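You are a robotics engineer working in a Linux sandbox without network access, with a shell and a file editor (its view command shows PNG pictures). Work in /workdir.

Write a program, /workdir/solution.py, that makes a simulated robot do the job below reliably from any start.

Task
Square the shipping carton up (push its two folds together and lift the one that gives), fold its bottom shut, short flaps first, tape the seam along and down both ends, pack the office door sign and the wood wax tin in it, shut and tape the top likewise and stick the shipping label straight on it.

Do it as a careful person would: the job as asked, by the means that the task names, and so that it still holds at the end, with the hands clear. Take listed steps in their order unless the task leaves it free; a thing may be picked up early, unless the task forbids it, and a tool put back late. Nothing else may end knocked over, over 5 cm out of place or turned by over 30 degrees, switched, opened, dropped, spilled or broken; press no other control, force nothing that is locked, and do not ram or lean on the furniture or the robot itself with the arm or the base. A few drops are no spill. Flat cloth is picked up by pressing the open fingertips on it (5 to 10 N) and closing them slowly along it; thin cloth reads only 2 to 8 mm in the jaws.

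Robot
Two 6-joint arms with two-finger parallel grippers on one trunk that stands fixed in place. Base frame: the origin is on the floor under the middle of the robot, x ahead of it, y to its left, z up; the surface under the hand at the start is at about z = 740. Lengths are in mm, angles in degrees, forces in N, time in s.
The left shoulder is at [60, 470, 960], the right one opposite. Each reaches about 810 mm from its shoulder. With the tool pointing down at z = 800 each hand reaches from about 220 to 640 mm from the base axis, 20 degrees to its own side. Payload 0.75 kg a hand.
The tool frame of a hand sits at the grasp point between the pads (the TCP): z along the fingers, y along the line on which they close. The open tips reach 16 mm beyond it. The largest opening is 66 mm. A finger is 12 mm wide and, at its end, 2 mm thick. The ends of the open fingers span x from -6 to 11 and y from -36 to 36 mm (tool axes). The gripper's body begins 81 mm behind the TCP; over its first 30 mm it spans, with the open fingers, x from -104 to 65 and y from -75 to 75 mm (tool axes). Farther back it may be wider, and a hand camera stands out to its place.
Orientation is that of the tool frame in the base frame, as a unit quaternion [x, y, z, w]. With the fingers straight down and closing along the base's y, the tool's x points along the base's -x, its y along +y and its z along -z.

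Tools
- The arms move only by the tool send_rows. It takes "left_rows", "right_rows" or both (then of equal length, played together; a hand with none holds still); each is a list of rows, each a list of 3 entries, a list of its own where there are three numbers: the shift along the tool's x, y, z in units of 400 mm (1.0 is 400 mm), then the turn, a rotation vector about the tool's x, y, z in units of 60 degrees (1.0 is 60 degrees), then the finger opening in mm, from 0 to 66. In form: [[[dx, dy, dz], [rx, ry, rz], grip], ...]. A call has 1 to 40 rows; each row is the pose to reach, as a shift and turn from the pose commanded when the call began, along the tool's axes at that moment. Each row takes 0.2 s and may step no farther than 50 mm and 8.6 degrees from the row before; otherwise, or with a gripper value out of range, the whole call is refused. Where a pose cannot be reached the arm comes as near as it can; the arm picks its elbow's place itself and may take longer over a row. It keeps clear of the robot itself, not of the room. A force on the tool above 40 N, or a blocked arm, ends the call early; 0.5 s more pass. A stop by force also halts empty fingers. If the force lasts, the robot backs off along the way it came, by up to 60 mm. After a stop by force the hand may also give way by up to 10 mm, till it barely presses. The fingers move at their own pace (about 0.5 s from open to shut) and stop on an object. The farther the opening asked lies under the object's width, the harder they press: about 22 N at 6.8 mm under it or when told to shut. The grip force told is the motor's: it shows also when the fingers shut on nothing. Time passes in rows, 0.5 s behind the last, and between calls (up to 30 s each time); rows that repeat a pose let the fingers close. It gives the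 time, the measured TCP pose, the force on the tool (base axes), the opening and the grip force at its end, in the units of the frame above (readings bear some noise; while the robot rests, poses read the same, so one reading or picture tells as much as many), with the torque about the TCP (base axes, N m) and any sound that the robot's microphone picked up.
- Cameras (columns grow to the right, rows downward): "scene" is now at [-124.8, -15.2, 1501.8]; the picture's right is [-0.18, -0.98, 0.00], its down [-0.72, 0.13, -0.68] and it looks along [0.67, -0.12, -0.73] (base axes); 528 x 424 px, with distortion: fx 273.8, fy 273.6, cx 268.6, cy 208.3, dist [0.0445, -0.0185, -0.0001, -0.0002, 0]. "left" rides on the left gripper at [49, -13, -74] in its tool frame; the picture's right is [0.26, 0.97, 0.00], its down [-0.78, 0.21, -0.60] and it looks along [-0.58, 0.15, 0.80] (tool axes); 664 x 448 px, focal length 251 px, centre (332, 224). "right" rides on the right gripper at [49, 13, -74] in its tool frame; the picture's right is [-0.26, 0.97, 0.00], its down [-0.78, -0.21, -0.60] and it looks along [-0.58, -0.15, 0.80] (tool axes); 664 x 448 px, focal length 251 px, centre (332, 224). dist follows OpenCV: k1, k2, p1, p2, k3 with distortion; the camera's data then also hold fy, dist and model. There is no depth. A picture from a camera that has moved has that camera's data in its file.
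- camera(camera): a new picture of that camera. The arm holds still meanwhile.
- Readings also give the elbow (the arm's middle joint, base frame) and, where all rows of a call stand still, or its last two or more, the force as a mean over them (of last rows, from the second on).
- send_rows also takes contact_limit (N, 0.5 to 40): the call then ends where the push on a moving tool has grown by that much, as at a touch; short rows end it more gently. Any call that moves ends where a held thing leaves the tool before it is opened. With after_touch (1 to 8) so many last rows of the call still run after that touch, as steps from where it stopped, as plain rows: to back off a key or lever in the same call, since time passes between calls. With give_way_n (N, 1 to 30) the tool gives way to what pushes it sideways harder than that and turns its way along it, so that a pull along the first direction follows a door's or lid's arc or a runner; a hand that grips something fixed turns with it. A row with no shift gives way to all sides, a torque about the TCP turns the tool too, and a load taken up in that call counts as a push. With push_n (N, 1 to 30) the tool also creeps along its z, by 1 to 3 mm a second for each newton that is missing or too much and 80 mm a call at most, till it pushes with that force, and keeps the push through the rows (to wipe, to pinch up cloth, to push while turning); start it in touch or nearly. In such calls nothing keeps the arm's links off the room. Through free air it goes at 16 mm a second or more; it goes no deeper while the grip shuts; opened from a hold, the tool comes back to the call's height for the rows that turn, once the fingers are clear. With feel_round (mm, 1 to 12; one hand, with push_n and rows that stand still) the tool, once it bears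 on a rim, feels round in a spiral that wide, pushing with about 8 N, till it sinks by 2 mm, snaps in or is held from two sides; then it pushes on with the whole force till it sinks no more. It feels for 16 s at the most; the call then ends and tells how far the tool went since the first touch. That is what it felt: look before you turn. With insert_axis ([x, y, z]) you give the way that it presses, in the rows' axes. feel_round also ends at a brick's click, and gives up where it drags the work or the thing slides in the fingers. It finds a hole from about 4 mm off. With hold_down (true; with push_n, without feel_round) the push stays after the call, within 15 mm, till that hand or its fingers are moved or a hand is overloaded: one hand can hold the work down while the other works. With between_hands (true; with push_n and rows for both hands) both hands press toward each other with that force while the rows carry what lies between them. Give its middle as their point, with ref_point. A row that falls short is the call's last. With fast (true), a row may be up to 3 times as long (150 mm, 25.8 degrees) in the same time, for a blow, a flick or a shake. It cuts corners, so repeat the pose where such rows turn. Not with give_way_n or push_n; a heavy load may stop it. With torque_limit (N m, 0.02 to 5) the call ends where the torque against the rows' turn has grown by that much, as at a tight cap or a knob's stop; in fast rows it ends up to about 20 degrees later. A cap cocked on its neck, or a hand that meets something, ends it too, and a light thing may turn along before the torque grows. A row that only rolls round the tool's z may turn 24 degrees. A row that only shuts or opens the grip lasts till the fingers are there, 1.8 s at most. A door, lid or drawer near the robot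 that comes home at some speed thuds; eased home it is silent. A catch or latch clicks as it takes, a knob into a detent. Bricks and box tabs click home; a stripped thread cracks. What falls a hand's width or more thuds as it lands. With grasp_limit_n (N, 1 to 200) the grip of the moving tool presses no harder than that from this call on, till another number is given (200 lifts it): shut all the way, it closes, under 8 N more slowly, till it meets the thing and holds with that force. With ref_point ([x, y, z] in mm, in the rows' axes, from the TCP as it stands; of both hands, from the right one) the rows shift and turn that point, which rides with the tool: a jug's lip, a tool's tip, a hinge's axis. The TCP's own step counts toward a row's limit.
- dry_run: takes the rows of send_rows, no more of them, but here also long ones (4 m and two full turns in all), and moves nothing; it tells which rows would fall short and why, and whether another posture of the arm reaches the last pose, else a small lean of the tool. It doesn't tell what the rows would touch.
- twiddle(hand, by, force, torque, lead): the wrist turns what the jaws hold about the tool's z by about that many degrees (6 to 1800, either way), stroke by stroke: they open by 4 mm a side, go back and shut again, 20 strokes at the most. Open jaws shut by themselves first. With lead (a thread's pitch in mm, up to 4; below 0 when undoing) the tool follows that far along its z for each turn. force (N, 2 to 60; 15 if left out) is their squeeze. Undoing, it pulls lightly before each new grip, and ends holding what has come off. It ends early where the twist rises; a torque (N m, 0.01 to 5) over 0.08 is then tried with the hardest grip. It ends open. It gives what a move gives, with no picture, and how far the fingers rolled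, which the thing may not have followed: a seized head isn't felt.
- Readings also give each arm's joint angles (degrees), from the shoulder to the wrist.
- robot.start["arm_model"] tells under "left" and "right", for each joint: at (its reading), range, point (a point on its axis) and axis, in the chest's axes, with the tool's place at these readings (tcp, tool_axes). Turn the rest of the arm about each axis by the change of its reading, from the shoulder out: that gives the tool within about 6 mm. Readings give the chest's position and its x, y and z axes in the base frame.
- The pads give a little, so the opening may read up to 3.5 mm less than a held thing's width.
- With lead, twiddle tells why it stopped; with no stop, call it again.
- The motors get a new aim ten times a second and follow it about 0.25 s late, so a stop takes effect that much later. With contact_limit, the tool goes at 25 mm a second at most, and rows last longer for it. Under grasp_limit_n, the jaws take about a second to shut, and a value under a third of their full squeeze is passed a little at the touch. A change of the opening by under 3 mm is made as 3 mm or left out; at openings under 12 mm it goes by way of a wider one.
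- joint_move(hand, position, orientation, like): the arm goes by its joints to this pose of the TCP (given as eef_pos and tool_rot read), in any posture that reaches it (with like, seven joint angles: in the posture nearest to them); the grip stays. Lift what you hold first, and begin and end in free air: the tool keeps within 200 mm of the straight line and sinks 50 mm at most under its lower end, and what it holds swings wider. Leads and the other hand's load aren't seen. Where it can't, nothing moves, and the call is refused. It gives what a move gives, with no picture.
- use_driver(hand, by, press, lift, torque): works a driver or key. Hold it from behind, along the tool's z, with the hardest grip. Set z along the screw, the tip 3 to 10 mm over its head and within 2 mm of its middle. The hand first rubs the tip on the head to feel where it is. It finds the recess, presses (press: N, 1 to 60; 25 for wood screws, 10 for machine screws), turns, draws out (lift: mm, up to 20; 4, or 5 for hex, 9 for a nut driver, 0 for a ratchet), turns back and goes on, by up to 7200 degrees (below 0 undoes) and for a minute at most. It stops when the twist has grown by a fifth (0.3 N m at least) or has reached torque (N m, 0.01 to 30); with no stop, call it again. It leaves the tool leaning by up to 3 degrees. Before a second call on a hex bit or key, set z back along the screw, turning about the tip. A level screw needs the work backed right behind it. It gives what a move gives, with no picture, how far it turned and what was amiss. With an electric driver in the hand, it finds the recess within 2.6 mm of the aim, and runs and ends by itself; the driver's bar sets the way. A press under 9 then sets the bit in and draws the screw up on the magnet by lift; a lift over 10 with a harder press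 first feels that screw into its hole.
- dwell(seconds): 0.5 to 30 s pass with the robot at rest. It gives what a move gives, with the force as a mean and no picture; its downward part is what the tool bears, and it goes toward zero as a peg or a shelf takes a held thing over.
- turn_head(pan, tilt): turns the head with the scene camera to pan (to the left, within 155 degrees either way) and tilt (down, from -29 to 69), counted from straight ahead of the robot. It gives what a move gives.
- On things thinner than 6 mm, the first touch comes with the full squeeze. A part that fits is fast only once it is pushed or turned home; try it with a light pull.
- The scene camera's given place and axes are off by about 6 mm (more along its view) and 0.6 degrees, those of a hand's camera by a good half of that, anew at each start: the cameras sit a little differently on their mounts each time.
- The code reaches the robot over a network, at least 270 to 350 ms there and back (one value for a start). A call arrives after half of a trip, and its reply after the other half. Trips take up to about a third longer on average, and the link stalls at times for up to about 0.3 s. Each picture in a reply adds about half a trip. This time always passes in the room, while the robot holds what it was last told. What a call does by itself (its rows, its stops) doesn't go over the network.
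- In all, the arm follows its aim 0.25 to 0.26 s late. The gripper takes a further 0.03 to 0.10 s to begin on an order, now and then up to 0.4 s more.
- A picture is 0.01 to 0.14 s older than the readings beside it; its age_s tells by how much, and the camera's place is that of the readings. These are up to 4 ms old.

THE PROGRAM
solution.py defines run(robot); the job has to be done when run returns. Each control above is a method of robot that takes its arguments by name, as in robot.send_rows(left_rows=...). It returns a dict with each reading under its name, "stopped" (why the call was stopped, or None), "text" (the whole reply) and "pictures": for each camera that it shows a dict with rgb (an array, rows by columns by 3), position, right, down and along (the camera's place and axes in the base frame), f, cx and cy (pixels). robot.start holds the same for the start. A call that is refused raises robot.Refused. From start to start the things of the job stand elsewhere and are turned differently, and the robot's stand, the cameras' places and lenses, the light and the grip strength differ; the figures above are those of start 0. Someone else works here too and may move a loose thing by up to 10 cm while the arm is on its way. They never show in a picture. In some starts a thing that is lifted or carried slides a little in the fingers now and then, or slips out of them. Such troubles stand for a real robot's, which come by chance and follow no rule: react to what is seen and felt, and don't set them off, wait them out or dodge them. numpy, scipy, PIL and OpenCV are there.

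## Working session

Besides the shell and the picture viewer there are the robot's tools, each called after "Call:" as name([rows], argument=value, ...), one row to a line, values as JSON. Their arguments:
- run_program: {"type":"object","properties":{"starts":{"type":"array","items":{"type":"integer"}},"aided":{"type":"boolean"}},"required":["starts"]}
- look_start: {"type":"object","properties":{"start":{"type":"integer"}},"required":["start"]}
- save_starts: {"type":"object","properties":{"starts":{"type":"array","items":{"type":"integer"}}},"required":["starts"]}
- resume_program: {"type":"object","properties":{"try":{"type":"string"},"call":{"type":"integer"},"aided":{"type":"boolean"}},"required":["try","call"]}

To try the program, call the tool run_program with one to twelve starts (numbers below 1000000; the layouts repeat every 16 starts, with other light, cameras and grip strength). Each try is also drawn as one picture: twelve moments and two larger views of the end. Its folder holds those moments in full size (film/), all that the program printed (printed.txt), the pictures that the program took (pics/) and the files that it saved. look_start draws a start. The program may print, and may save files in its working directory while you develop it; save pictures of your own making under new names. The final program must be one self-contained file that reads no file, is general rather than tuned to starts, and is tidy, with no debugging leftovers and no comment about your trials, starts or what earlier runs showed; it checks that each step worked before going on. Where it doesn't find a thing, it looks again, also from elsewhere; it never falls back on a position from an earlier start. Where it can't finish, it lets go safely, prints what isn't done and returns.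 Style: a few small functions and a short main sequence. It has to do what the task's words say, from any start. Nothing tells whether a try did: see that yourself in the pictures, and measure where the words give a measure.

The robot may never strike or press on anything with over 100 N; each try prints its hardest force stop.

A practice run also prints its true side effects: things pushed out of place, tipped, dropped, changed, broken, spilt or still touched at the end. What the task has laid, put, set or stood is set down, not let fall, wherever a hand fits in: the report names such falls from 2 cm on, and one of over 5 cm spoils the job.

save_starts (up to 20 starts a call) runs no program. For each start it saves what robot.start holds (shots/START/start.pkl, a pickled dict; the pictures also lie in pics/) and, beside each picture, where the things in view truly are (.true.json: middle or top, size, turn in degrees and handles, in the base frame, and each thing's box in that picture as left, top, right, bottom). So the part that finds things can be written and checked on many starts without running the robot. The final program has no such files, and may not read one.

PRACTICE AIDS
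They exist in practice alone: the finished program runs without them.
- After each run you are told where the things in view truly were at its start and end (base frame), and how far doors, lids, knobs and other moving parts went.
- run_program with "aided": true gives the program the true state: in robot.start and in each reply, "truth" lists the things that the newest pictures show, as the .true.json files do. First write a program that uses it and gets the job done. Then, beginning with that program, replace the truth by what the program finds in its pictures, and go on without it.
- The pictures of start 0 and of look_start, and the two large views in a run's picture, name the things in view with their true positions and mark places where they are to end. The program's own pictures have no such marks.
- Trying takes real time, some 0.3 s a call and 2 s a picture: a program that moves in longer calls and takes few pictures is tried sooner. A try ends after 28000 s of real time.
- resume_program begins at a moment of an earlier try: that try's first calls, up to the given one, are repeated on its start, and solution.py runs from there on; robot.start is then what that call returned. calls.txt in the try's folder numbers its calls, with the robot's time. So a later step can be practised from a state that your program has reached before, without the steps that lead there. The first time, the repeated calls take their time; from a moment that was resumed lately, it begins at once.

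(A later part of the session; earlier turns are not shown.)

View /tmp/m.png

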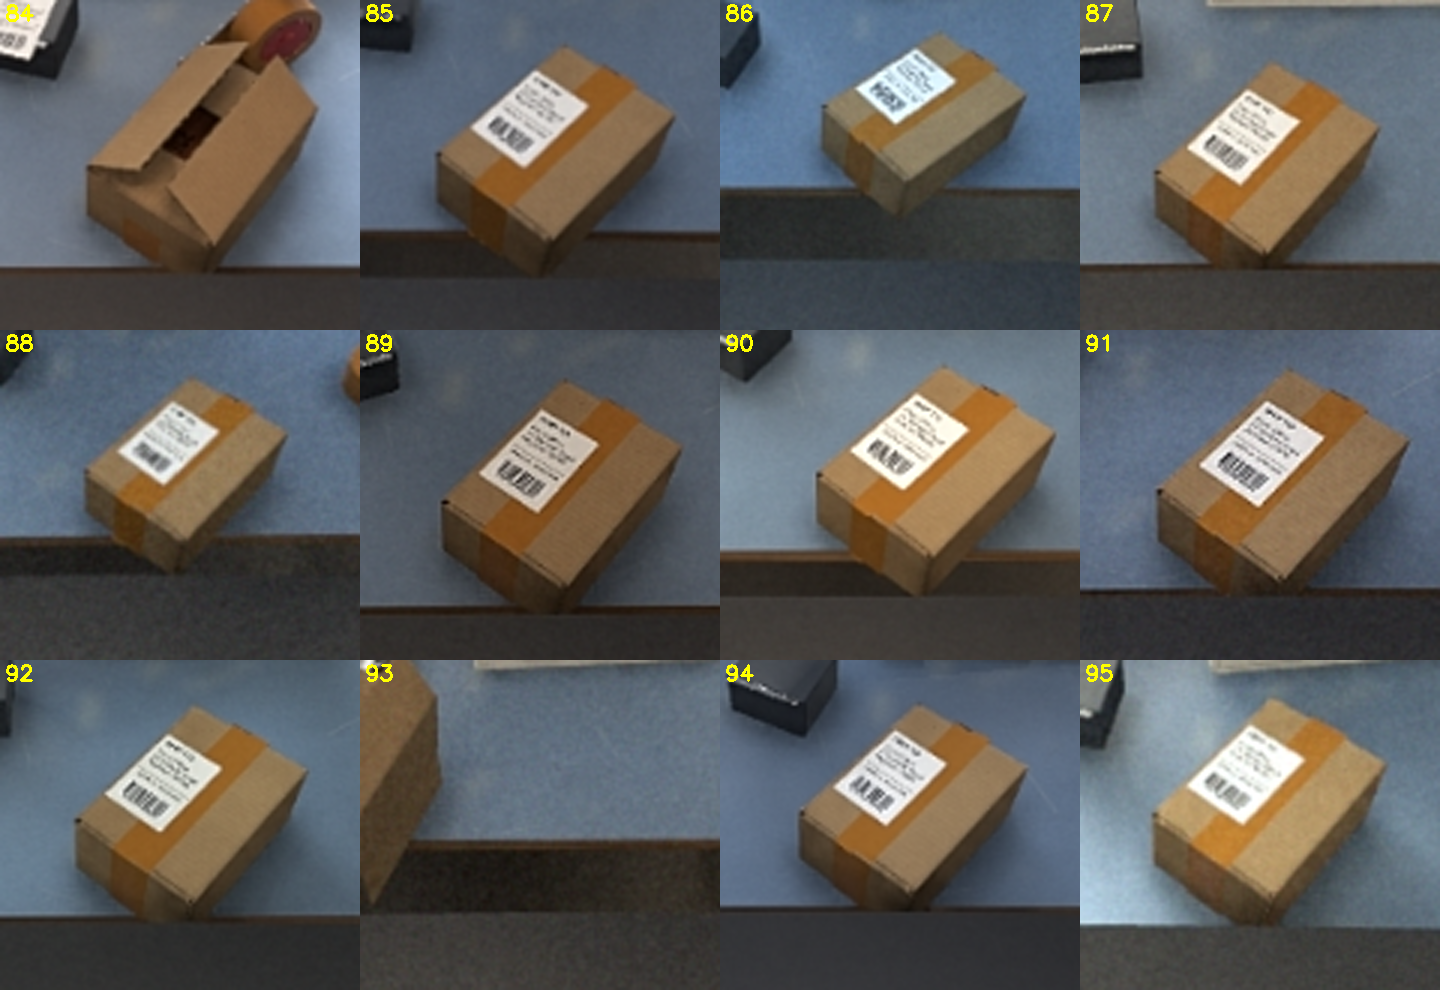

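View /workdir/runs/098_start93/film.png

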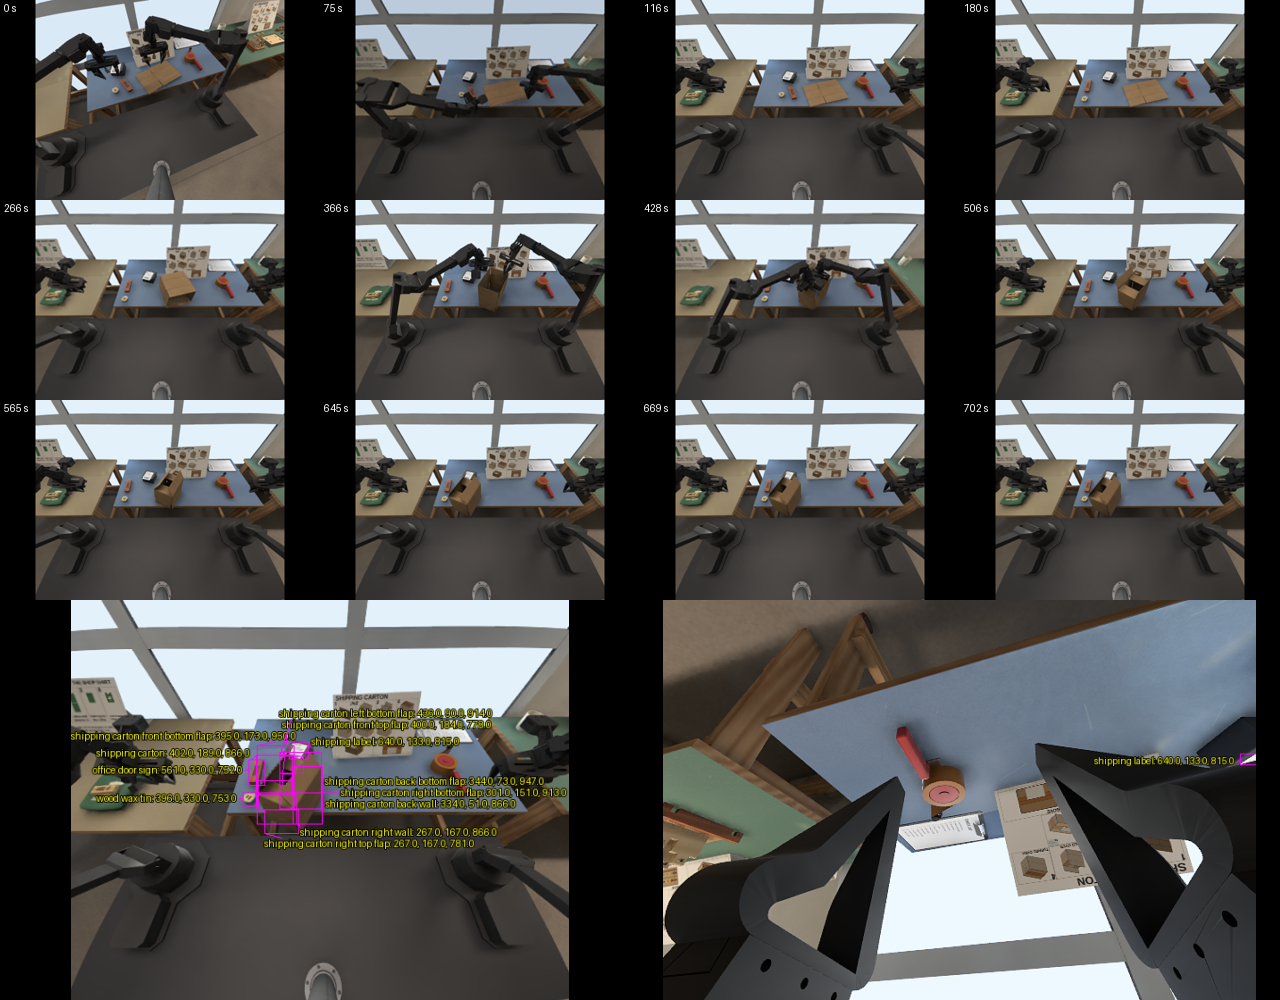

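View /workdir/runs/098_start95/film.png

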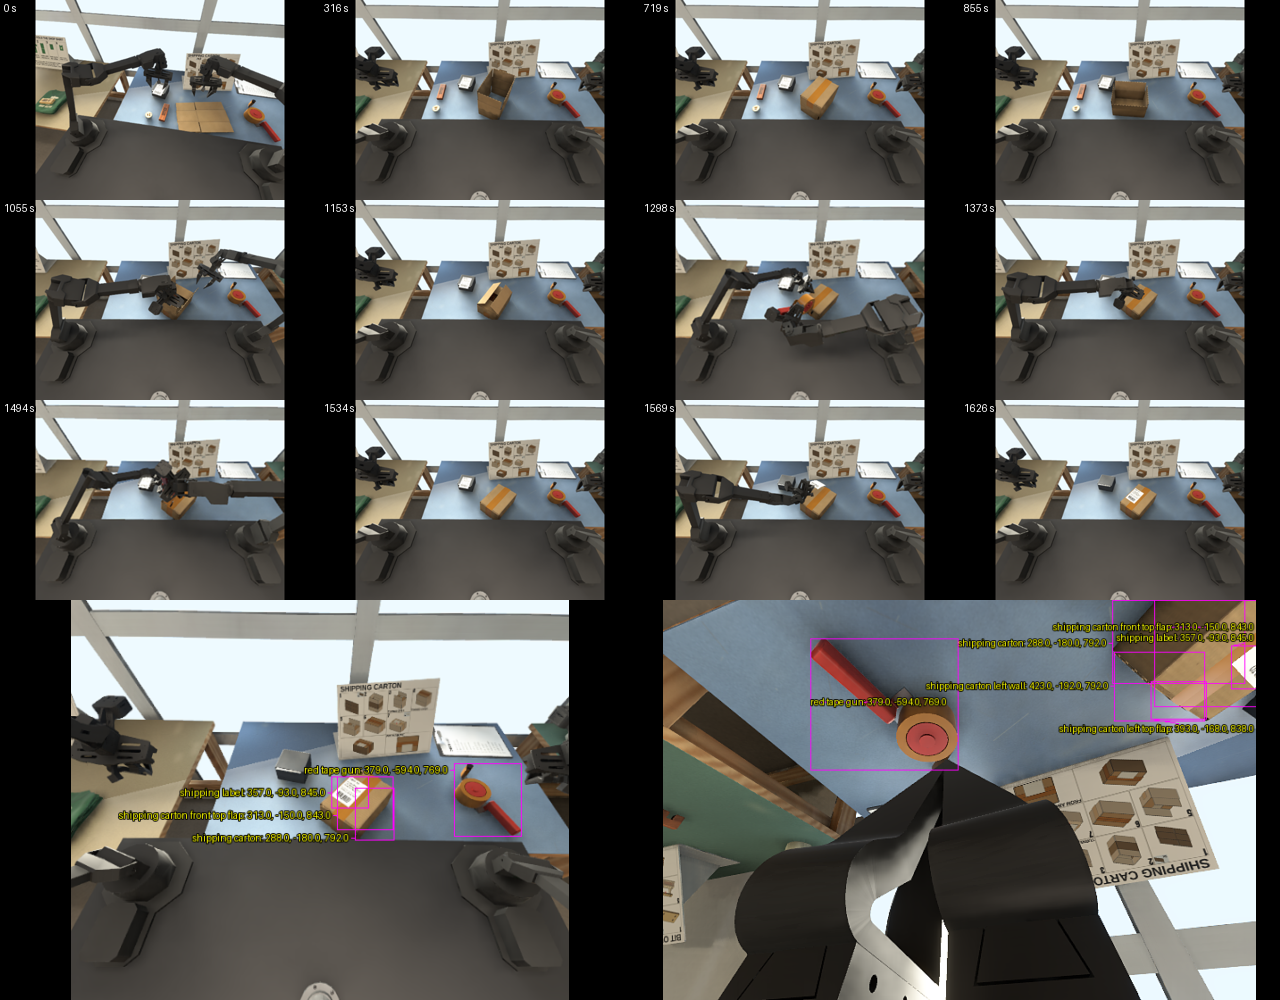

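```bash
cd /workdir; grep -n "^def \|^class \|^    def " solution.py | sed -n 1,220p; ls runs/098_start93/pics | grep png | tail -n 40
```

```text
12:class Trouble(Exception):
16:def check(condition, complaint):
23:def V(*a):
27:def norm(v):
31:def unit(v):
35:def cos(deg):
39:def sin(deg):
43:def wrap(deg, period=360):
47:def heading(v):
51:def bearing(deg):
55:def turn_by(vec):
59:def turn_of(R):
63:def rot(axis, deg):
67:def frame(z, y):
74:class Pose:
77:    def __init__(self, x, y, yaw, z=TABLE):
81:    def __call__(self, u, v=0.0, z=0.0):
85:    def values(self):
88:    def at(self, z):
91:    def raised(self, by):
94:    def turned(self, by):
97:    def toward(self, other, t):
101:    def near(self, other, mm, degrees, period=180):
104:    def local(self, points):
107:    def outline(self, u0, u1, v0, v1):
111:    def gap(self, points, u0, u1, v0, v1):
128:def links(hand, q):
139:def forward(hand, q):
143:def inverse(hand, p, R, bend):
156:def spare_reach(hand, p, R):
160:def ease(hand, poses):
171:def loaded(hand, p, R, *loads):
181:def reaching(hand, point, R, grip=None, ahead=TIP, force=None):
196:class Arm:
199:    def __init__(self, hand, reading):
207:    def read(self, reading):
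216:    def pose(self):
221:    def tip(self):
225:    def shifted(self, p, R, sign):
230:    def command(self, p, R):
233:    def adopt(self, sent):
238:    def miss(self):
242:    def learn(self):
247:    def arc(self, p, R, grip=None):
258:def between(a, b, t):
262:def paced(start, poses):
271:def row(base, pose, grip):
275:def together(*stations):
279:class Bot:
280:    def __init__(self, robot):
287:    def call(self, name, **args):
309:    def view(self, name):
315:    def correct(self, errors):
321:    def sample(self, paths, step, turn):
338:    def play(self, dense, options):
357:    def push_on(self, step=30, turn=6.5, hold=0, **args):
371:    def move(self, **args):
375:    def can_follow(self, hand, path):
381:    def grip(self, hold=2, **openings):
384:    def rise(self, hand, by):
388:    def fly(self, **goals):
397:    def rest(self, *hands):
402:    def settle(self, *hands, tolerance=1.5, tries=3):
412:    def lead(self, **goals):
418:    def resync(self, hand):
434:def level_grid(xs, ys, z):
444:class View:
447:    def __init__(self, picture, name, q, error, gains=None):
471:    def white_balance(self, rgb):
481:    def sees(self, points):
484:    def pixels(self, seen):
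489:    def sample(self, image, pixels):
492:    def at(self, image, points):
495:    def shadow(self, points, z):
499:    def fit(self, colour, shape, guess, spread, radii):
503:    def bears_out(self, colour, solids):
520:    def outline(self, solids):
548:    def edges(self, solids, colour, radius):
565:def refine(views, colour, seen, guess, spread, radii):
588:def search(view, colour, shape, guess, reach, turns, cell=3):
594:    def shadow(points):
615:def block(origin, *spans):
621:def drum(centre, radius, *heights):
626:def carton(shear, upper, lower):
646:def placed(solids, x, z=TABLE):
650:def lying(x):
656:def flat_carton(x):
660:def inverted(x):
665:def upright(x):
670:def sign_shape(x):
674:def tin_shape(x):
678:def bevelled(x0, x1, y0, y1, z0, z1):
686:def gun_shape(x):
690:def handle_shape(x):
694:def label_shape(z, slope=0, ends=(-57, 57)):
707:def survey_pose(hand, k, target):
715:def true_camera(view, error):
724:def solve_errors(views, flat):
726:    def errors(x):
729:    def seen(x):
748:def grasp_axes(place):
752:def grasp_ease(place):
756:class Thing:
759:    def __init__(self, name, colour, shape, bounds, hand, width, region, turns):
765:    def outline(self, place=None):
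768:    def sight(self, view, guess, reach, turns, shape=None):
776:    def carried(self, place, z):
780:    def take(self, bot):
785:    def still_held(self, bot):
789:    def let_go(self, bot, opening):
795:class Bench:
798:    def __init__(self, bot):
810:    def obstacles(self, *spared):
813:    def glance(self, hand, target):
820:    def find(self, thing, view=None):
834:    def close_in(self, thing, hover):
845:    def sight_carton(self, view, states, guess, reach, turns):
856:    def carton(self, *states, clear=True):
873:    def light(self, us, vs, z=0):
877:    def lies_folded(self, hand):
886:    def creased(self, hand):
891:    def lies_shut(self):
897:    def taped(self):
906:    def labelled(self):
912:    def packed(self, thing):
927:    def hover(self, **goals):
935:    def free_spot(self, thing):
954:def calibrate(bot, bench):
977:def survey(bot, bench):
991:def grasp_room(bench, thing, place):
998:def grasp_place(bench, thing, place, shifts):
1000:    def merit(grasp):
1011:def pick_up(bot, bench, thing, shifts=(0,)):
1013:    def over(place):
1029:def set_down(bot, thing, place):
1038:def put_aside(bot, bench, thing):
1047:def make_room(bot, bench):
1054:def centre_tin(bot, box, place):
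1056:    def at(u, v, z):
1068:def pack(bot, bench, thing, side):
1081:    def at(v, z, tilt):
1098:def opening_axes(flat):
1102:def opening_room(flat, things, edge):
1112:def opening_place(flat, things, edge):
1114:    def merit(place):
1123:def drag(bot, bench, goal):
1130:    def at(k, z, pull=0):
1144:def press_down(bot, hand, force, path):
1149:def square_up(bot, bench):
1157:    def stop(at, z, lean=0):
1160:    def fold(tip, push=0):
1163:    def arc(angles, push, radius=150):
1184:def stand_up(bot, bench):
1189:    def path(flip, spin):
1219:def erect(bot, bench):
1239:def carry(bot, bench, goal, bends=()):
1243:    def at(hand, flip, place, angle, z, grip=0):
1251:    def both(*station):
1266:def swivel(bot, bench, goal, depth):
1268:    def at(place, gap):
1283:def bring(bot, bench, goal, shape, *states):
1297:def make_square(bot, bench):
1301:def clamp(place, roll, lean, gap, squeeze=0):
1312:def roll_over(bot, bench, goal):
1327:def turn_over(bot, bench):
1343:def leaning(box, hand, lean):
1349:def spread_flaps(bot, bench, shape):
1353:    def at(v, z, push=0):
1364:def fold_short_flap(bot, bench, shape, hand):
1380:    def hold(height, grip):
1383:    def at(u, z, lean=0, push=0, opening=0, roll=0):
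1412:def crease_long_flaps(bot, bench, shape):
1416:    def at(hand, v, z):
1421:    def both(v, z):
1437:def press_shut(bot, bench):
1441:    def at(z, opening, push=0):
1459:def gun_grip(x):
1464:def gun_pose(origin, axes, grip):
1470:def sight_grip(bot, bench):
1474:    def held(parts):
1483:def take_gun(bot, bench):
1485:    def at(place, z, pitch=33, twist=0):
1488:    def comfort(place, *how):
1491:    def best(merit):
1494:    def over(place, z):
1510:def return_gun(bot, bench):
1511:    def at(z):
1525:def handle_pose(place, u, z, pitch, flip):
1530:def swinging_way(place, goal):
1532:    def way(pitch, flip, spin):
1541:def turning_way(place, goal):
1543:    def way(goal, flip, spin):
1555:def sight_handle(bot, bench):
1557:    def match(option):
1569:def move_gun(bot, bench, way):
1580:def tidy_gun(bot, bench):
1597:class Taper:
1600:    def __init__(self, bot, bench):
1603:    def pose(self, u, z, slope, along=0, up=0):
1612:    def roller(self):
1616:    def go(self, u, z, slope, *push, fix=(0, .7, 0), step=6, turn=3, hold=0):
1624:    def leave(self):
1634:def hold_aside(bot, box):
1644:def lay_tape(bot, bench, gun):
1675:def tape_shut(bot, bench, shape):
1703:def label_grasp(label, style, back=0, up=0, pitch=20):
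1710:def take_label(bot, bench, spot):
1712:    def merit(style):
1716:    def at(place, *how):
1732:def label_twist(bot, bench, spot):
1742:def return_label(bot, bench):
1743:    def at(*how):
1752:def press_label(bot, place, stations):
1754:    def at(u, z, push=0):
1764:def lay_label(bot, bench):
1772:    def held(up, pitch, back=0):
1791:def stick_label(bot, bench):
1809:def back_off(bot, bench, hand):
1819:def withdraw(bot, bench, for_good):
1837:def persist(bot, bench, step, *args):
064_scene.png
065_scene.png
067_left.png
086_scene.png
087_scene.png
089_left.png
108_scene.png
109_scene.png
111_scene.png
122_scene.png
124_scene.png
147_scene.png
151_scene.png
164_scene.png
165_scene.png
168_scene.png
180_scene.png
181_scene.png
184_scene.png
192_scene.png
195_scene.png
209_scene.png
210_scene.png
214_scene.png
229_scene.png
230_scene.png
231_scene.png
235_scene.png
253_scene.png
254_scene.png
257_scene.png
264_scene.png
268_scene.png
274_scene.png
284_scene.png
285_scene.png
291_scene.png
297_scene.png
303_scene.png
309_scene.png
```

```bash
cd /workdir; cat > /tmp/mm.py <<'E'
import sys
from PIL import Image, ImageDraw
d=sys.argv[1]; names=sys.argv[2].split(','); box=tuple(map(int,sys.argv[3].split(','))); k=3
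w,h=(box[2]-box[0])*k,(box[3]-box[1])*k
n=4
M=Image.new('RGB',(w*n,h*((len(names)+n-1)//n)))
for i,a in enumerate(names):
    im=Image.open(f'{d}/pics/{a}_scene.png').convert('RGB').crop(box).resize((w,h),Image.LANCZOS)
    ImageDraw.Draw(im).text((4,4),a,fill='yellow')
    M.paste(im,(i%n*w,i//n*h))
M.save('/tmp/m2.png')
E
python3 /tmp/mm.py runs/098_start93 209,210,214,229,230,231,235,253,254,257,264,268,274,284,285,291 200,130,340,240
sed -n 845,905p solution.py; sed -n 1239,1300p solution.py; sed -n 1412,1458p solution.py; sed -n 1675,1702p solution.py; sed -n 1809,1877p solution.py
```

```text
    def sight_carton(self, view, states, guess, reach, turns):
        """How well the view bears out the best of these states, and its shape and values."""
        def fitted(shape, state):
            x = search(view, 'card', shape, V(*guess, *state), reach, turns, 5)[1]
            x[2] = x[2] if shape is lying else wrap(x[2] + 60, 180) - 60
            x = search(view, 'card', shape, x, 40, range(-10, 11, 5))[1]
            x = view.fit('card', shape, x, (15, 15, 6, 10, 15, 15, 15, 15)[:len(x)], (6, 4, 3, 2, 2))[0]
            return view.bears_out('card', shape(x)), shape, x

        return max((fitted(*state) for state in states), key=lambda option: option[0])

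    def carton(self, *states, clear=True):
        """Finds the carton, in one of these states, with the hands out of the way. Gives the middle of its top."""
        if clear:
            self.bot.rest()
        view = self.view = self.bot.view('scene')
        looks = [(30, range(-10, 11, 5)), (130, range(-40, 41, 5))]
        looks += [(280, range(a, a + 45, 5)) for a in (-90, -45, 0, 45)]
        best = 0,
        for reach, turns in looks if clear else looks[:2]:
            if best[0] < .75:
                seen = self.sight_carton(view, states, self.box.values, reach, turns)
                best = seen if seen[0] > best[0] + .08 else best
        share, shape, x = best
        check(share > (.5 if clear else .3), 'the carton is not as it should be')
        self.shape, self.state, self.box = shape, x[3:], Pose(*x[:3], TOPS[shape])
        return self.box

    def light(self, us, vs, z=0):
        """How bright (as a logarithm) these places on the carton were when it was last seen."""
        return np.log(np.median(self.view.at(self.view.light, np.array([self.box(u, v, z) for u in us for v in vs]))) + 1)

    def lies_folded(self, hand):
        """Whether the short flap on that side lay level when the carton was last seen.

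        The far one is then brighter than the gap before it. The near one is lit like the far one, not like its wall.
        """
        vs = range(-20, 51, 10)
        far, gap, near = (self.light(us, vs) for us in ((55, 70, 85), (15, 22), (-95, -80, -65)))
        return far - gap > .55 if hand == 'right' else abs(near - far) < abs(near - self.light([-114], vs, -25)) + .05

    def creased(self, hand):
        """Whether the long flap on that side leaned far inward. The near one then hides the short flaps' dark gap."""
        vs = range(-45, -14, 5)
        return self.state[3] > 38 if hand == 'left' else self.light((55, 70, 85), vs) - self.light((15, 22), vs) < .5

    def lies_shut(self):
        """Whether the carton, as last seen, has an even top, with no dark gap or raised flap."""
        points = np.array([self.box(u, v) for u in range(5, 96, 15) for v in (-55, -35, -15, 15, 35, 55)])
        light = self.view.at(self.view.light, points) + 1
        return np.mean(abs(np.log(light / np.median(light))) < .3) > .88

    def taped(self):
        """The share of the seam, and of the end in view, that had tape on both sides when the carton was last seen."""
        line = [self.box(u) for u in range(-105, 106, 15)]
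        for end in -1, 1:
            if self.box.local(self.view.eye)[0] * end > 300:
                line += [self.box(114 * end, 0, z) for z in (-10, -20, -30)]
        warm = self.view.at(self.view.warm, np.array([[p + self.box.v * v for v in (-8, 8, -52, 52)] for p in line]))
        return np.mean(warm[:, :2].min(1) - warm[:, 2:].mean(1) > np.where(np.arange(len(line)) < 15, .1, .04))

def carry(bot, bench, goal, bends=()):
    """Takes the open carton to the goal by its short flaps, and there shears it through these angles."""
    box, shear, goal = bench.box, bench.state[0], goal.at(bench.box.o[2])

    def at(hand, flip, place, angle, z, grip=0):
        wall = bearing(place.yaw + angle) * MIRROR[hand]
        return reaching(hand, place(111 * MIRROR[hand], 0, z) - wall * 45, frame(-Z, np.cross(wall, Z) * flip), grip, 0)

    lifted = [(box.toward(goal, t), shear + (90 - shear) * t, 60) for t in (0, .25, .5, .75, 1)]
    lifted += [(goal, angle, 57) for angle in bends]
    flips = {h: max((1, -1), key=lambda flip: ease(h, [at(h, flip, *s) for s in lifted])) for h in HANDS}

    def both(*station):
        return {h: at(h, flips[h], *station) for h in HANDS}

    bench.hover(**both(box, shear, 120, 56))
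    bot.move(**both(box, shear, 46, 56))
    bot.settle(*HANDS, tolerance=4, tries=1)
    bot.grip(left=0, right=0, hold=3)
    check(min(bot.left.width, bot.right.width) > 1.5, 'a short flap was missed')
    bot.move(**together(*[both(*station) for station in lifted]), step=10, turn=4)
    bot.move(**both(goal, 90, 42), step=5)
    bot.grip(left=40, right=40)
    bot.move(**both(goal, 90, 125, 40))
    bench.box = goal


def swivel(bot, bench, goal, depth):
    """Slides and turns the standing carton on the table, with the open fingers astride two opposite corners."""
    def at(place, gap):
        out = bearing(place.yaw - 45)
        return {h: reaching(h, place(114 * m, -79 * m) + out * m * (gap - 28),
                            frame(-out * m * cos(72) - Z * sin(72), np.cross(out, Z) * m), 66) for h, m in MIRROR.items()}

    start = bench.box.raised(-depth)
    goal = goal.at(start.o[2])
    bench.hover(**at(start.raised(140), 45))
    bot.move(**at(start.raised(5), 30))
    bot.settle(*HANDS, tolerance=4, tries=2)
    bot.move(**together(*[at(start.toward(goal, t / 6), -1) for t in range(7)]), step=8, turn=3)
    bot.move(**together(at(goal, 35), at(goal.raised(140), 55)), step=15)
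    bench.box = goal


def bring(bot, bench, goal, shape, *states):
    """Gets the standing carton, in one of these states, square and to the goal. Gives the middle of its top."""
    for tolerance in 22, 25, 30, 35:
        box = bench.carton(*[(shape, state) for state in states])
        square, tube = bench.state[0] > 80, shape is inverted and max(bench.state[2::2]) < 30
        if square and box.near(goal, tolerance, 13 if tube else tolerance / 3):
            return box
        if tube:
            carry(bot, bench, goal, () if square else [*range(100, 161, 10), *[160] * 12, *range(150, 89, -10)])
        else:
            swivel(bot, bench, goal, 72 if shape is inverted and states == (SHUT,) else 12)
    raise Trouble('the carton does not stand square in its place')


def make_square(bot, bench):
    bring(bot, bench, bench.site.turned(8), inverted, SKEW, OPEN)


def crease_long_flaps(bot, bench, shape):
    """Bends both long flaps down at once, so that they stay half shut. One that is so already goes first."""
    box = bring(bot, bench, bench.site, shape, FOLDED, AJAR)

    def at(hand, v, z):
        lean = np.interp(v, (20, 35, 65), (42, 35, 25)) + max(z - 55, 0) / 4
        apart = np.interp(v, (20, 35, 70), (12, 0, -12))
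        return reaching(hand, box(apart * MIRROR[hand], -v * MIRROR[hand], z), leaning(box, hand, lean), 0)

    def both(v, z):
        return {hand: at(hand, v, z) for hand in HANDS}

    arc = [(96, 48)] + [(75 - 50 * sin(a) + 6 * cos(a), 50 * cos(a) + 5 * sin(a) - 4) for a in (*range(0, 91, 15), 100)]
    bench.hover(**both(127, 125))
    bot.move(**together(both(138, 80), both(125, 48)))
    bot.settle(*HANDS, tolerance=5, tries=1)
    for hands in sorted([hand] for hand in HANDS if bench.creased(hand)) + [[h for h in HANDS if not bench.creased(h)]]:
        for station in arc * bool(hands):
            bot.lead(**{hand: at(hand, *station) for hand in hands})
    bot.call('dwell', seconds=4)
    bot.fly(**both(60, 150))
    bench.carton((shape, FOLDED), (shape, AJAR))
    check(all(map(bench.creased, HANDS)), 'a long flap has sprung back')


def press_shut(bot, bench):
    """Presses both creased flaps down with the left hand, astride the seam, and keeps it there."""
    box = bench.box

    def at(z, opening, push=0):
        return reaching('left', box(-55, 0, z), leaning(box, 'left', 38), opening, force=-Z * push)

    bench.hover(left=at(130, 66))
    bot.move(left=at(58, 66))
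    bot.settle('left', tolerance=3, tries=2)
    bot.move(left=[at(32, 66), at(16, 66, 8)], step=6)
    for push in 15, 18, 21:
        bot.move(left=at(-3, 44, push), step=6, hold=1)
        if box.local(bot.left.tip)[2] < 5:
            break


# ---------------------------------------------------------------- the tape gun

ROLLER = V(141.5, -50.5, 0)


def tape_shut(bot, bench, shape):
    """Folds the long flaps of the carton's upper end shut and tapes them."""
    if bench.gun.home:
        tidy_gun(bot, bench)
    bench.carton((shape, FOLDED), (shape, AJAR), (shape, SHUT))
    if bench.taped() == 1:
        return
    if not all(map(bench.creased, HANDS)):
        crease_long_flaps(bot, bench, shape)
    bring(bot, bench, bench.taping_site.turned(-4), shape, AJAR, SHUT)
    press_shut(bot, bench)
    bench.carton((shape, SHUT), clear=False)
    check(bench.lies_shut(), 'the long flaps are not shut')
    check(bench.box.near(bench.taping_site, 35, 12), 'the carton has slid out of the reach of the gun')
    take_gun(bot, bench)
    gun = Taper(bot, bench)
    try:
        lay_tape(bot, bench, gun)
    finally:
        gun.leave()
    bot.rise('left', 120)
    return_gun(bot, bench)
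    bench.carton((shape, SHUT))
    check(bench.taped() == 1, 'the tape does not cover the seam')


# ---------------------------------------------------------------- the label

def back_off(bot, bench, hand):
    """Lets go of the carton, and takes the hand up and out of the work."""
    arm = bot.arms[hand]
    if not any(thing.hand == hand and thing.still_held(bot) for thing in bench.things):
        bot.push_on(**{hand: (None, None, max(arm.grip, 30))}, hold=2)
    p, R = arm.pose
    out = p - R[:, 2] * 30 + Z * 20
    bot.push_on(**{hand: [(p + Z * 10, R), (out,), reaching(hand, V(*out[:2], max(out[2], 1030)), R, ahead=0)]}, step=15)


def withdraw(bot, bench, for_good):
    """Gets both hands clear, and sets down what they hold. The label stays in the hand for another try."""
    try:
        for hand in HANDS:
            back_off(bot, bench, hand)
        if bench.gun.held:
            return_gun(bot, bench)
        if bench.label.held and for_good:
            return_label(bot, bench)
        for thing in bench.sign, bench.tin:
            if thing.held:
                bot.fly(left=thing.carried(thing.place, 260))
                set_down(bot, thing, thing.place)
        bot.rest()
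    except Trouble as trouble:
        print('On the way out:', trouble)


def persist(bot, bench, step, *args):
    """Tries a step a few times, each time from a fresh look. True if it worked."""
    for attempt in range(1, TRIES + 1):
        try:
            step(bot, bench, *args)
            return True
        except Trouble as trouble:
            print('Trouble:', trouble)
            withdraw(bot, bench, attempt == TRIES)
    return False


def plan(bench):
    return [('calibrate the arms and cameras', calibrate),
            ('find the things', survey),
            ('make room', make_room),
            ('open the carton', erect),
            ('square it up', make_square),
            ('spread its long bottom flaps', spread_flaps, inverted),
            ('fold the first short bottom flap', fold_short_flap, inverted, 'right'),
            ('fold the second short bottom flap', fold_short_flap, inverted, 'left'),
            ('shut and tape the bottom', tape_shut, inverted),
            ('put the tape gun back', tidy_gun),
            ('turn the carton over', turn_over),
            ('spread its long top flaps', spread_flaps, upright),
            ('pack the door sign', pack, bench.sign, 1),
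            ('pack the wax tin', pack, bench.tin, -1),
            ('fold the first short top flap', fold_short_flap, upright, 'right'),
            ('fold the second short top flap', fold_short_flap, upright, 'left'),
            ('shut and tape the top', tape_shut, upright),
            ('put the tape gun back again', tidy_gun),
            ('stick the label on', stick_label)]


def run(robot):
    bot = Bot(robot)
    bench = Bench(bot)
    steps = plan(bench)
    while steps and persist(bot, bench, *steps[0][1:]):
        steps.pop(0)
    print('Not done: ' + ', '.join(step[0] for step in steps) if steps else 'Done.')
```

View /tmp/m2.png

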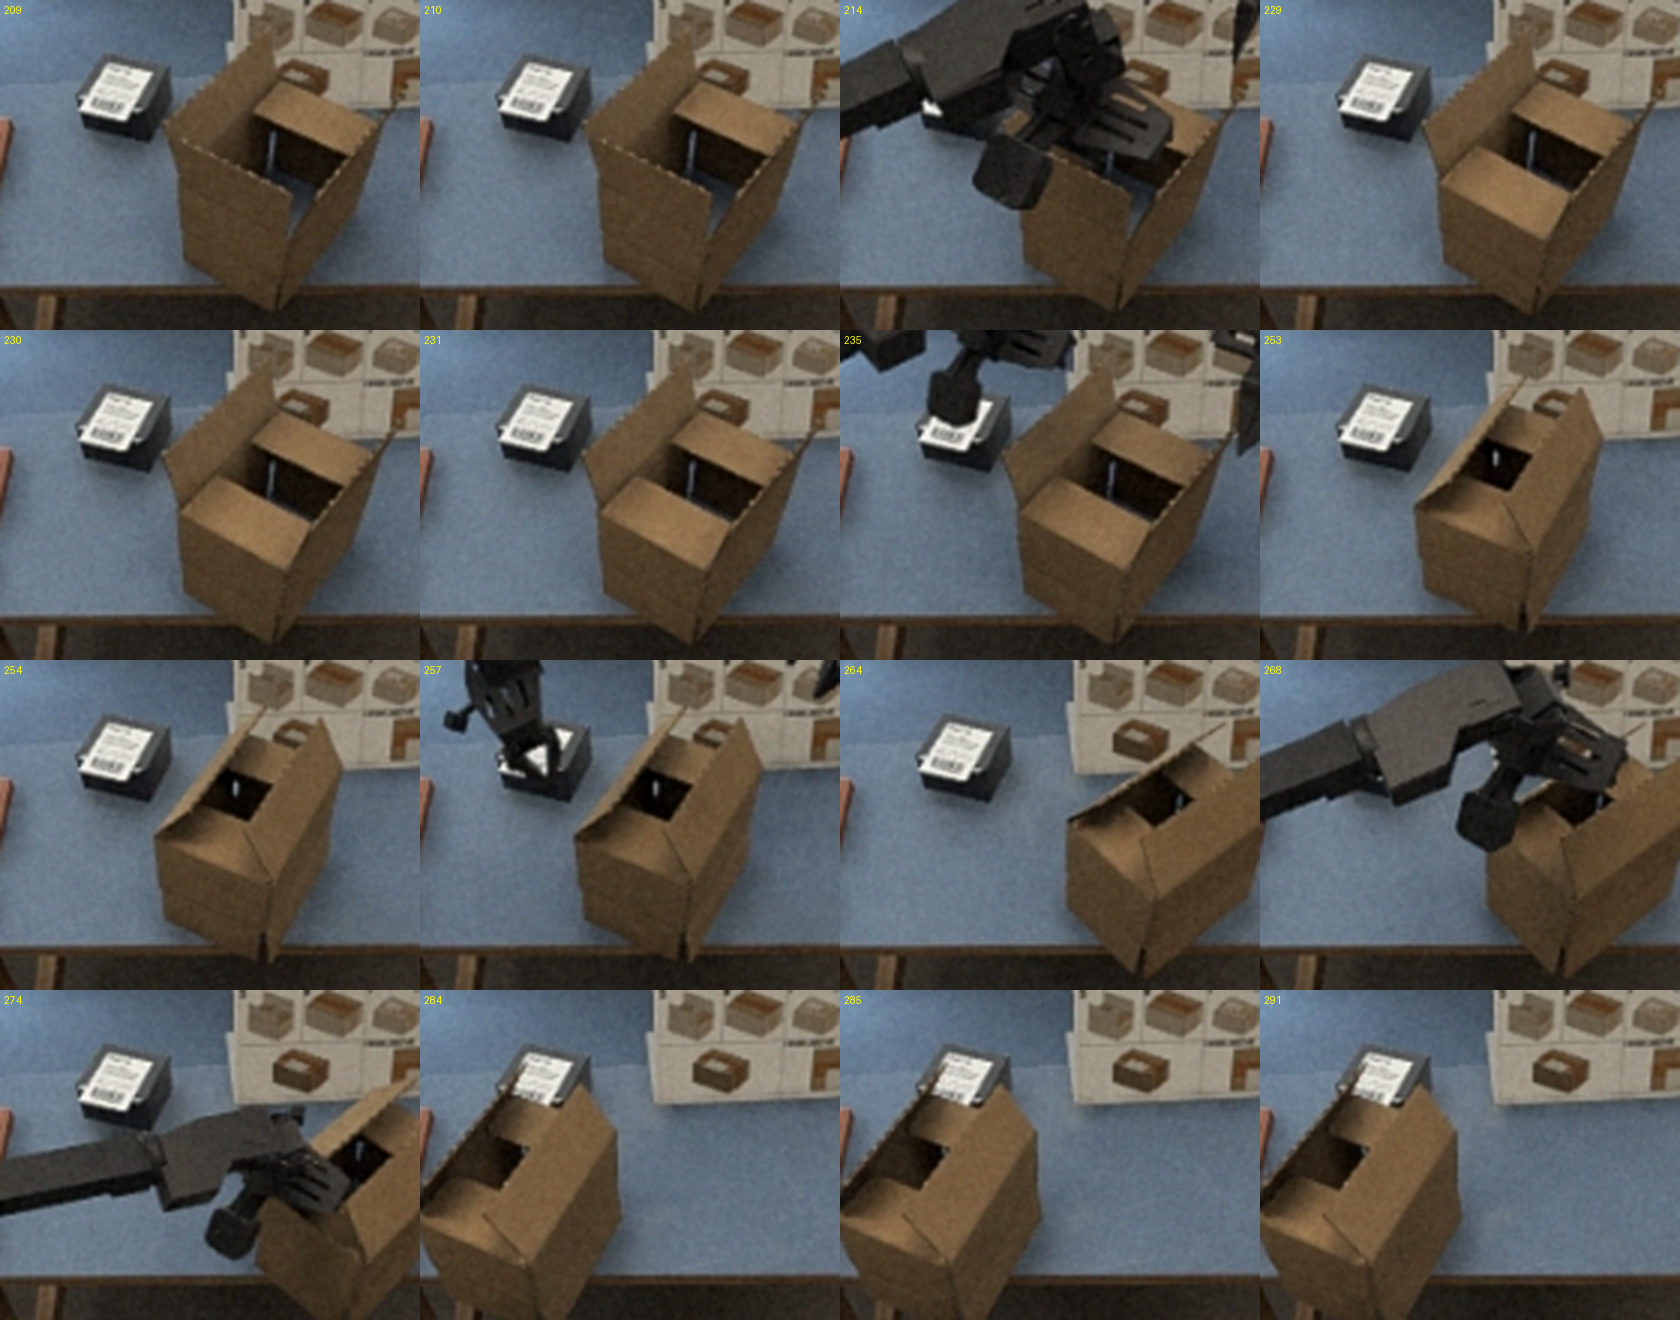

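```bash
cd /workdir; cat > /tmp/bt.py <<'E'
import glob, numpy as np, cv2
from PIL import Image, ImageDraw
box=(240,130,360,240); k=3
w,h=(box[2]-box[0])*k,(box[3]-box[1])*k
M=Image.new('RGB',(w*4,h*3))
for i,s in enumerate(range(84,96)):
    fs=sorted(glob.glob(f'runs/098_start{s}/pics/*_scene.png'))
    fs=[f for f in fs if 270<int(f.split('/')[-1][:3])<(520 if s==94 else 450)]
    def score(f):
        a=np.asarray(Image.open(f).convert('RGB').crop((270,150,340,235))).astype(float)+1
        t=(a[...,0]-a[...,2])/a.sum(2)
        return ((t>.36)&(a[...,0]>60)&(a[...,1]/a[...,0]>.45)).sum()-3*(a.max(2)<45).sum()*.2
    f=max(fs,key=score)
    im=Image.open(f).convert('RGB').crop(box).resize((w,h),Image.LANCZOS)
    ImageDraw.Draw(im).text((4,4),f'{s} {f[-13:-10]}',fill='yellow')
    M.paste(im,(i%4*w,i//4*h))
M.save('/tmp/m3.png')
E
python3 /tmp/bt.py; ls dev; sed -n 250,262p runs/098_start93/calls.txt
```

```text
a.py
bench.py
c1.py
c2.py
c3.py
c4.py
c5.py
c6.py
c7.py
cal.py
cal2.py
core.py
dbg.py
e.py
e1.py
e2.py
e3.py
e4.py
e5.py
e6.py
e7.py
e8.py
edges.json
f1.py
f2.py
f3.py
f4.py
f5.py
f6.py
fake.py
fk.sh
fr.py
fr2.py
fr3.py
fr4.py
fr5.py
g1.py
g2.py
g3.py
h1.py
h2.py
h3.py
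h4.py
h5.py
h6.py
h7.py
h8.py
h9.py
job.py
l.sh
lab.py
lay.py
layouts.json
ld.py
lf.py
lib0.py
lib1.py
log.sh
m1.py
m2.py
m3.py
mk.py
mont.py
motion.py
off.py
old
ov.py
p.sh
parts.txt
recal.py
s.sh
show.py
sq.sh
sub.py
t.sh
t1.py
t2.py
t3.py
t4.py
t5.py
t6.py
v.sh
vision.py
vt.py
x1.py
xflip.py
xswing.py
xtin.py
xtip.py
250 644.4 s send_rows
251 644.8 s camera
252 647.6 s camera
253 650.6 s send_rows
254 652.6 s send_rows
255 654.1 s send_rows
256 656.0 s send_rows
257 657.6 s send_rows
258 658.0 s camera
259 661.9 s send_rows
260 663.9 s send_rows
261 665.4 s send_rows
262 667.2 s send_rows
```

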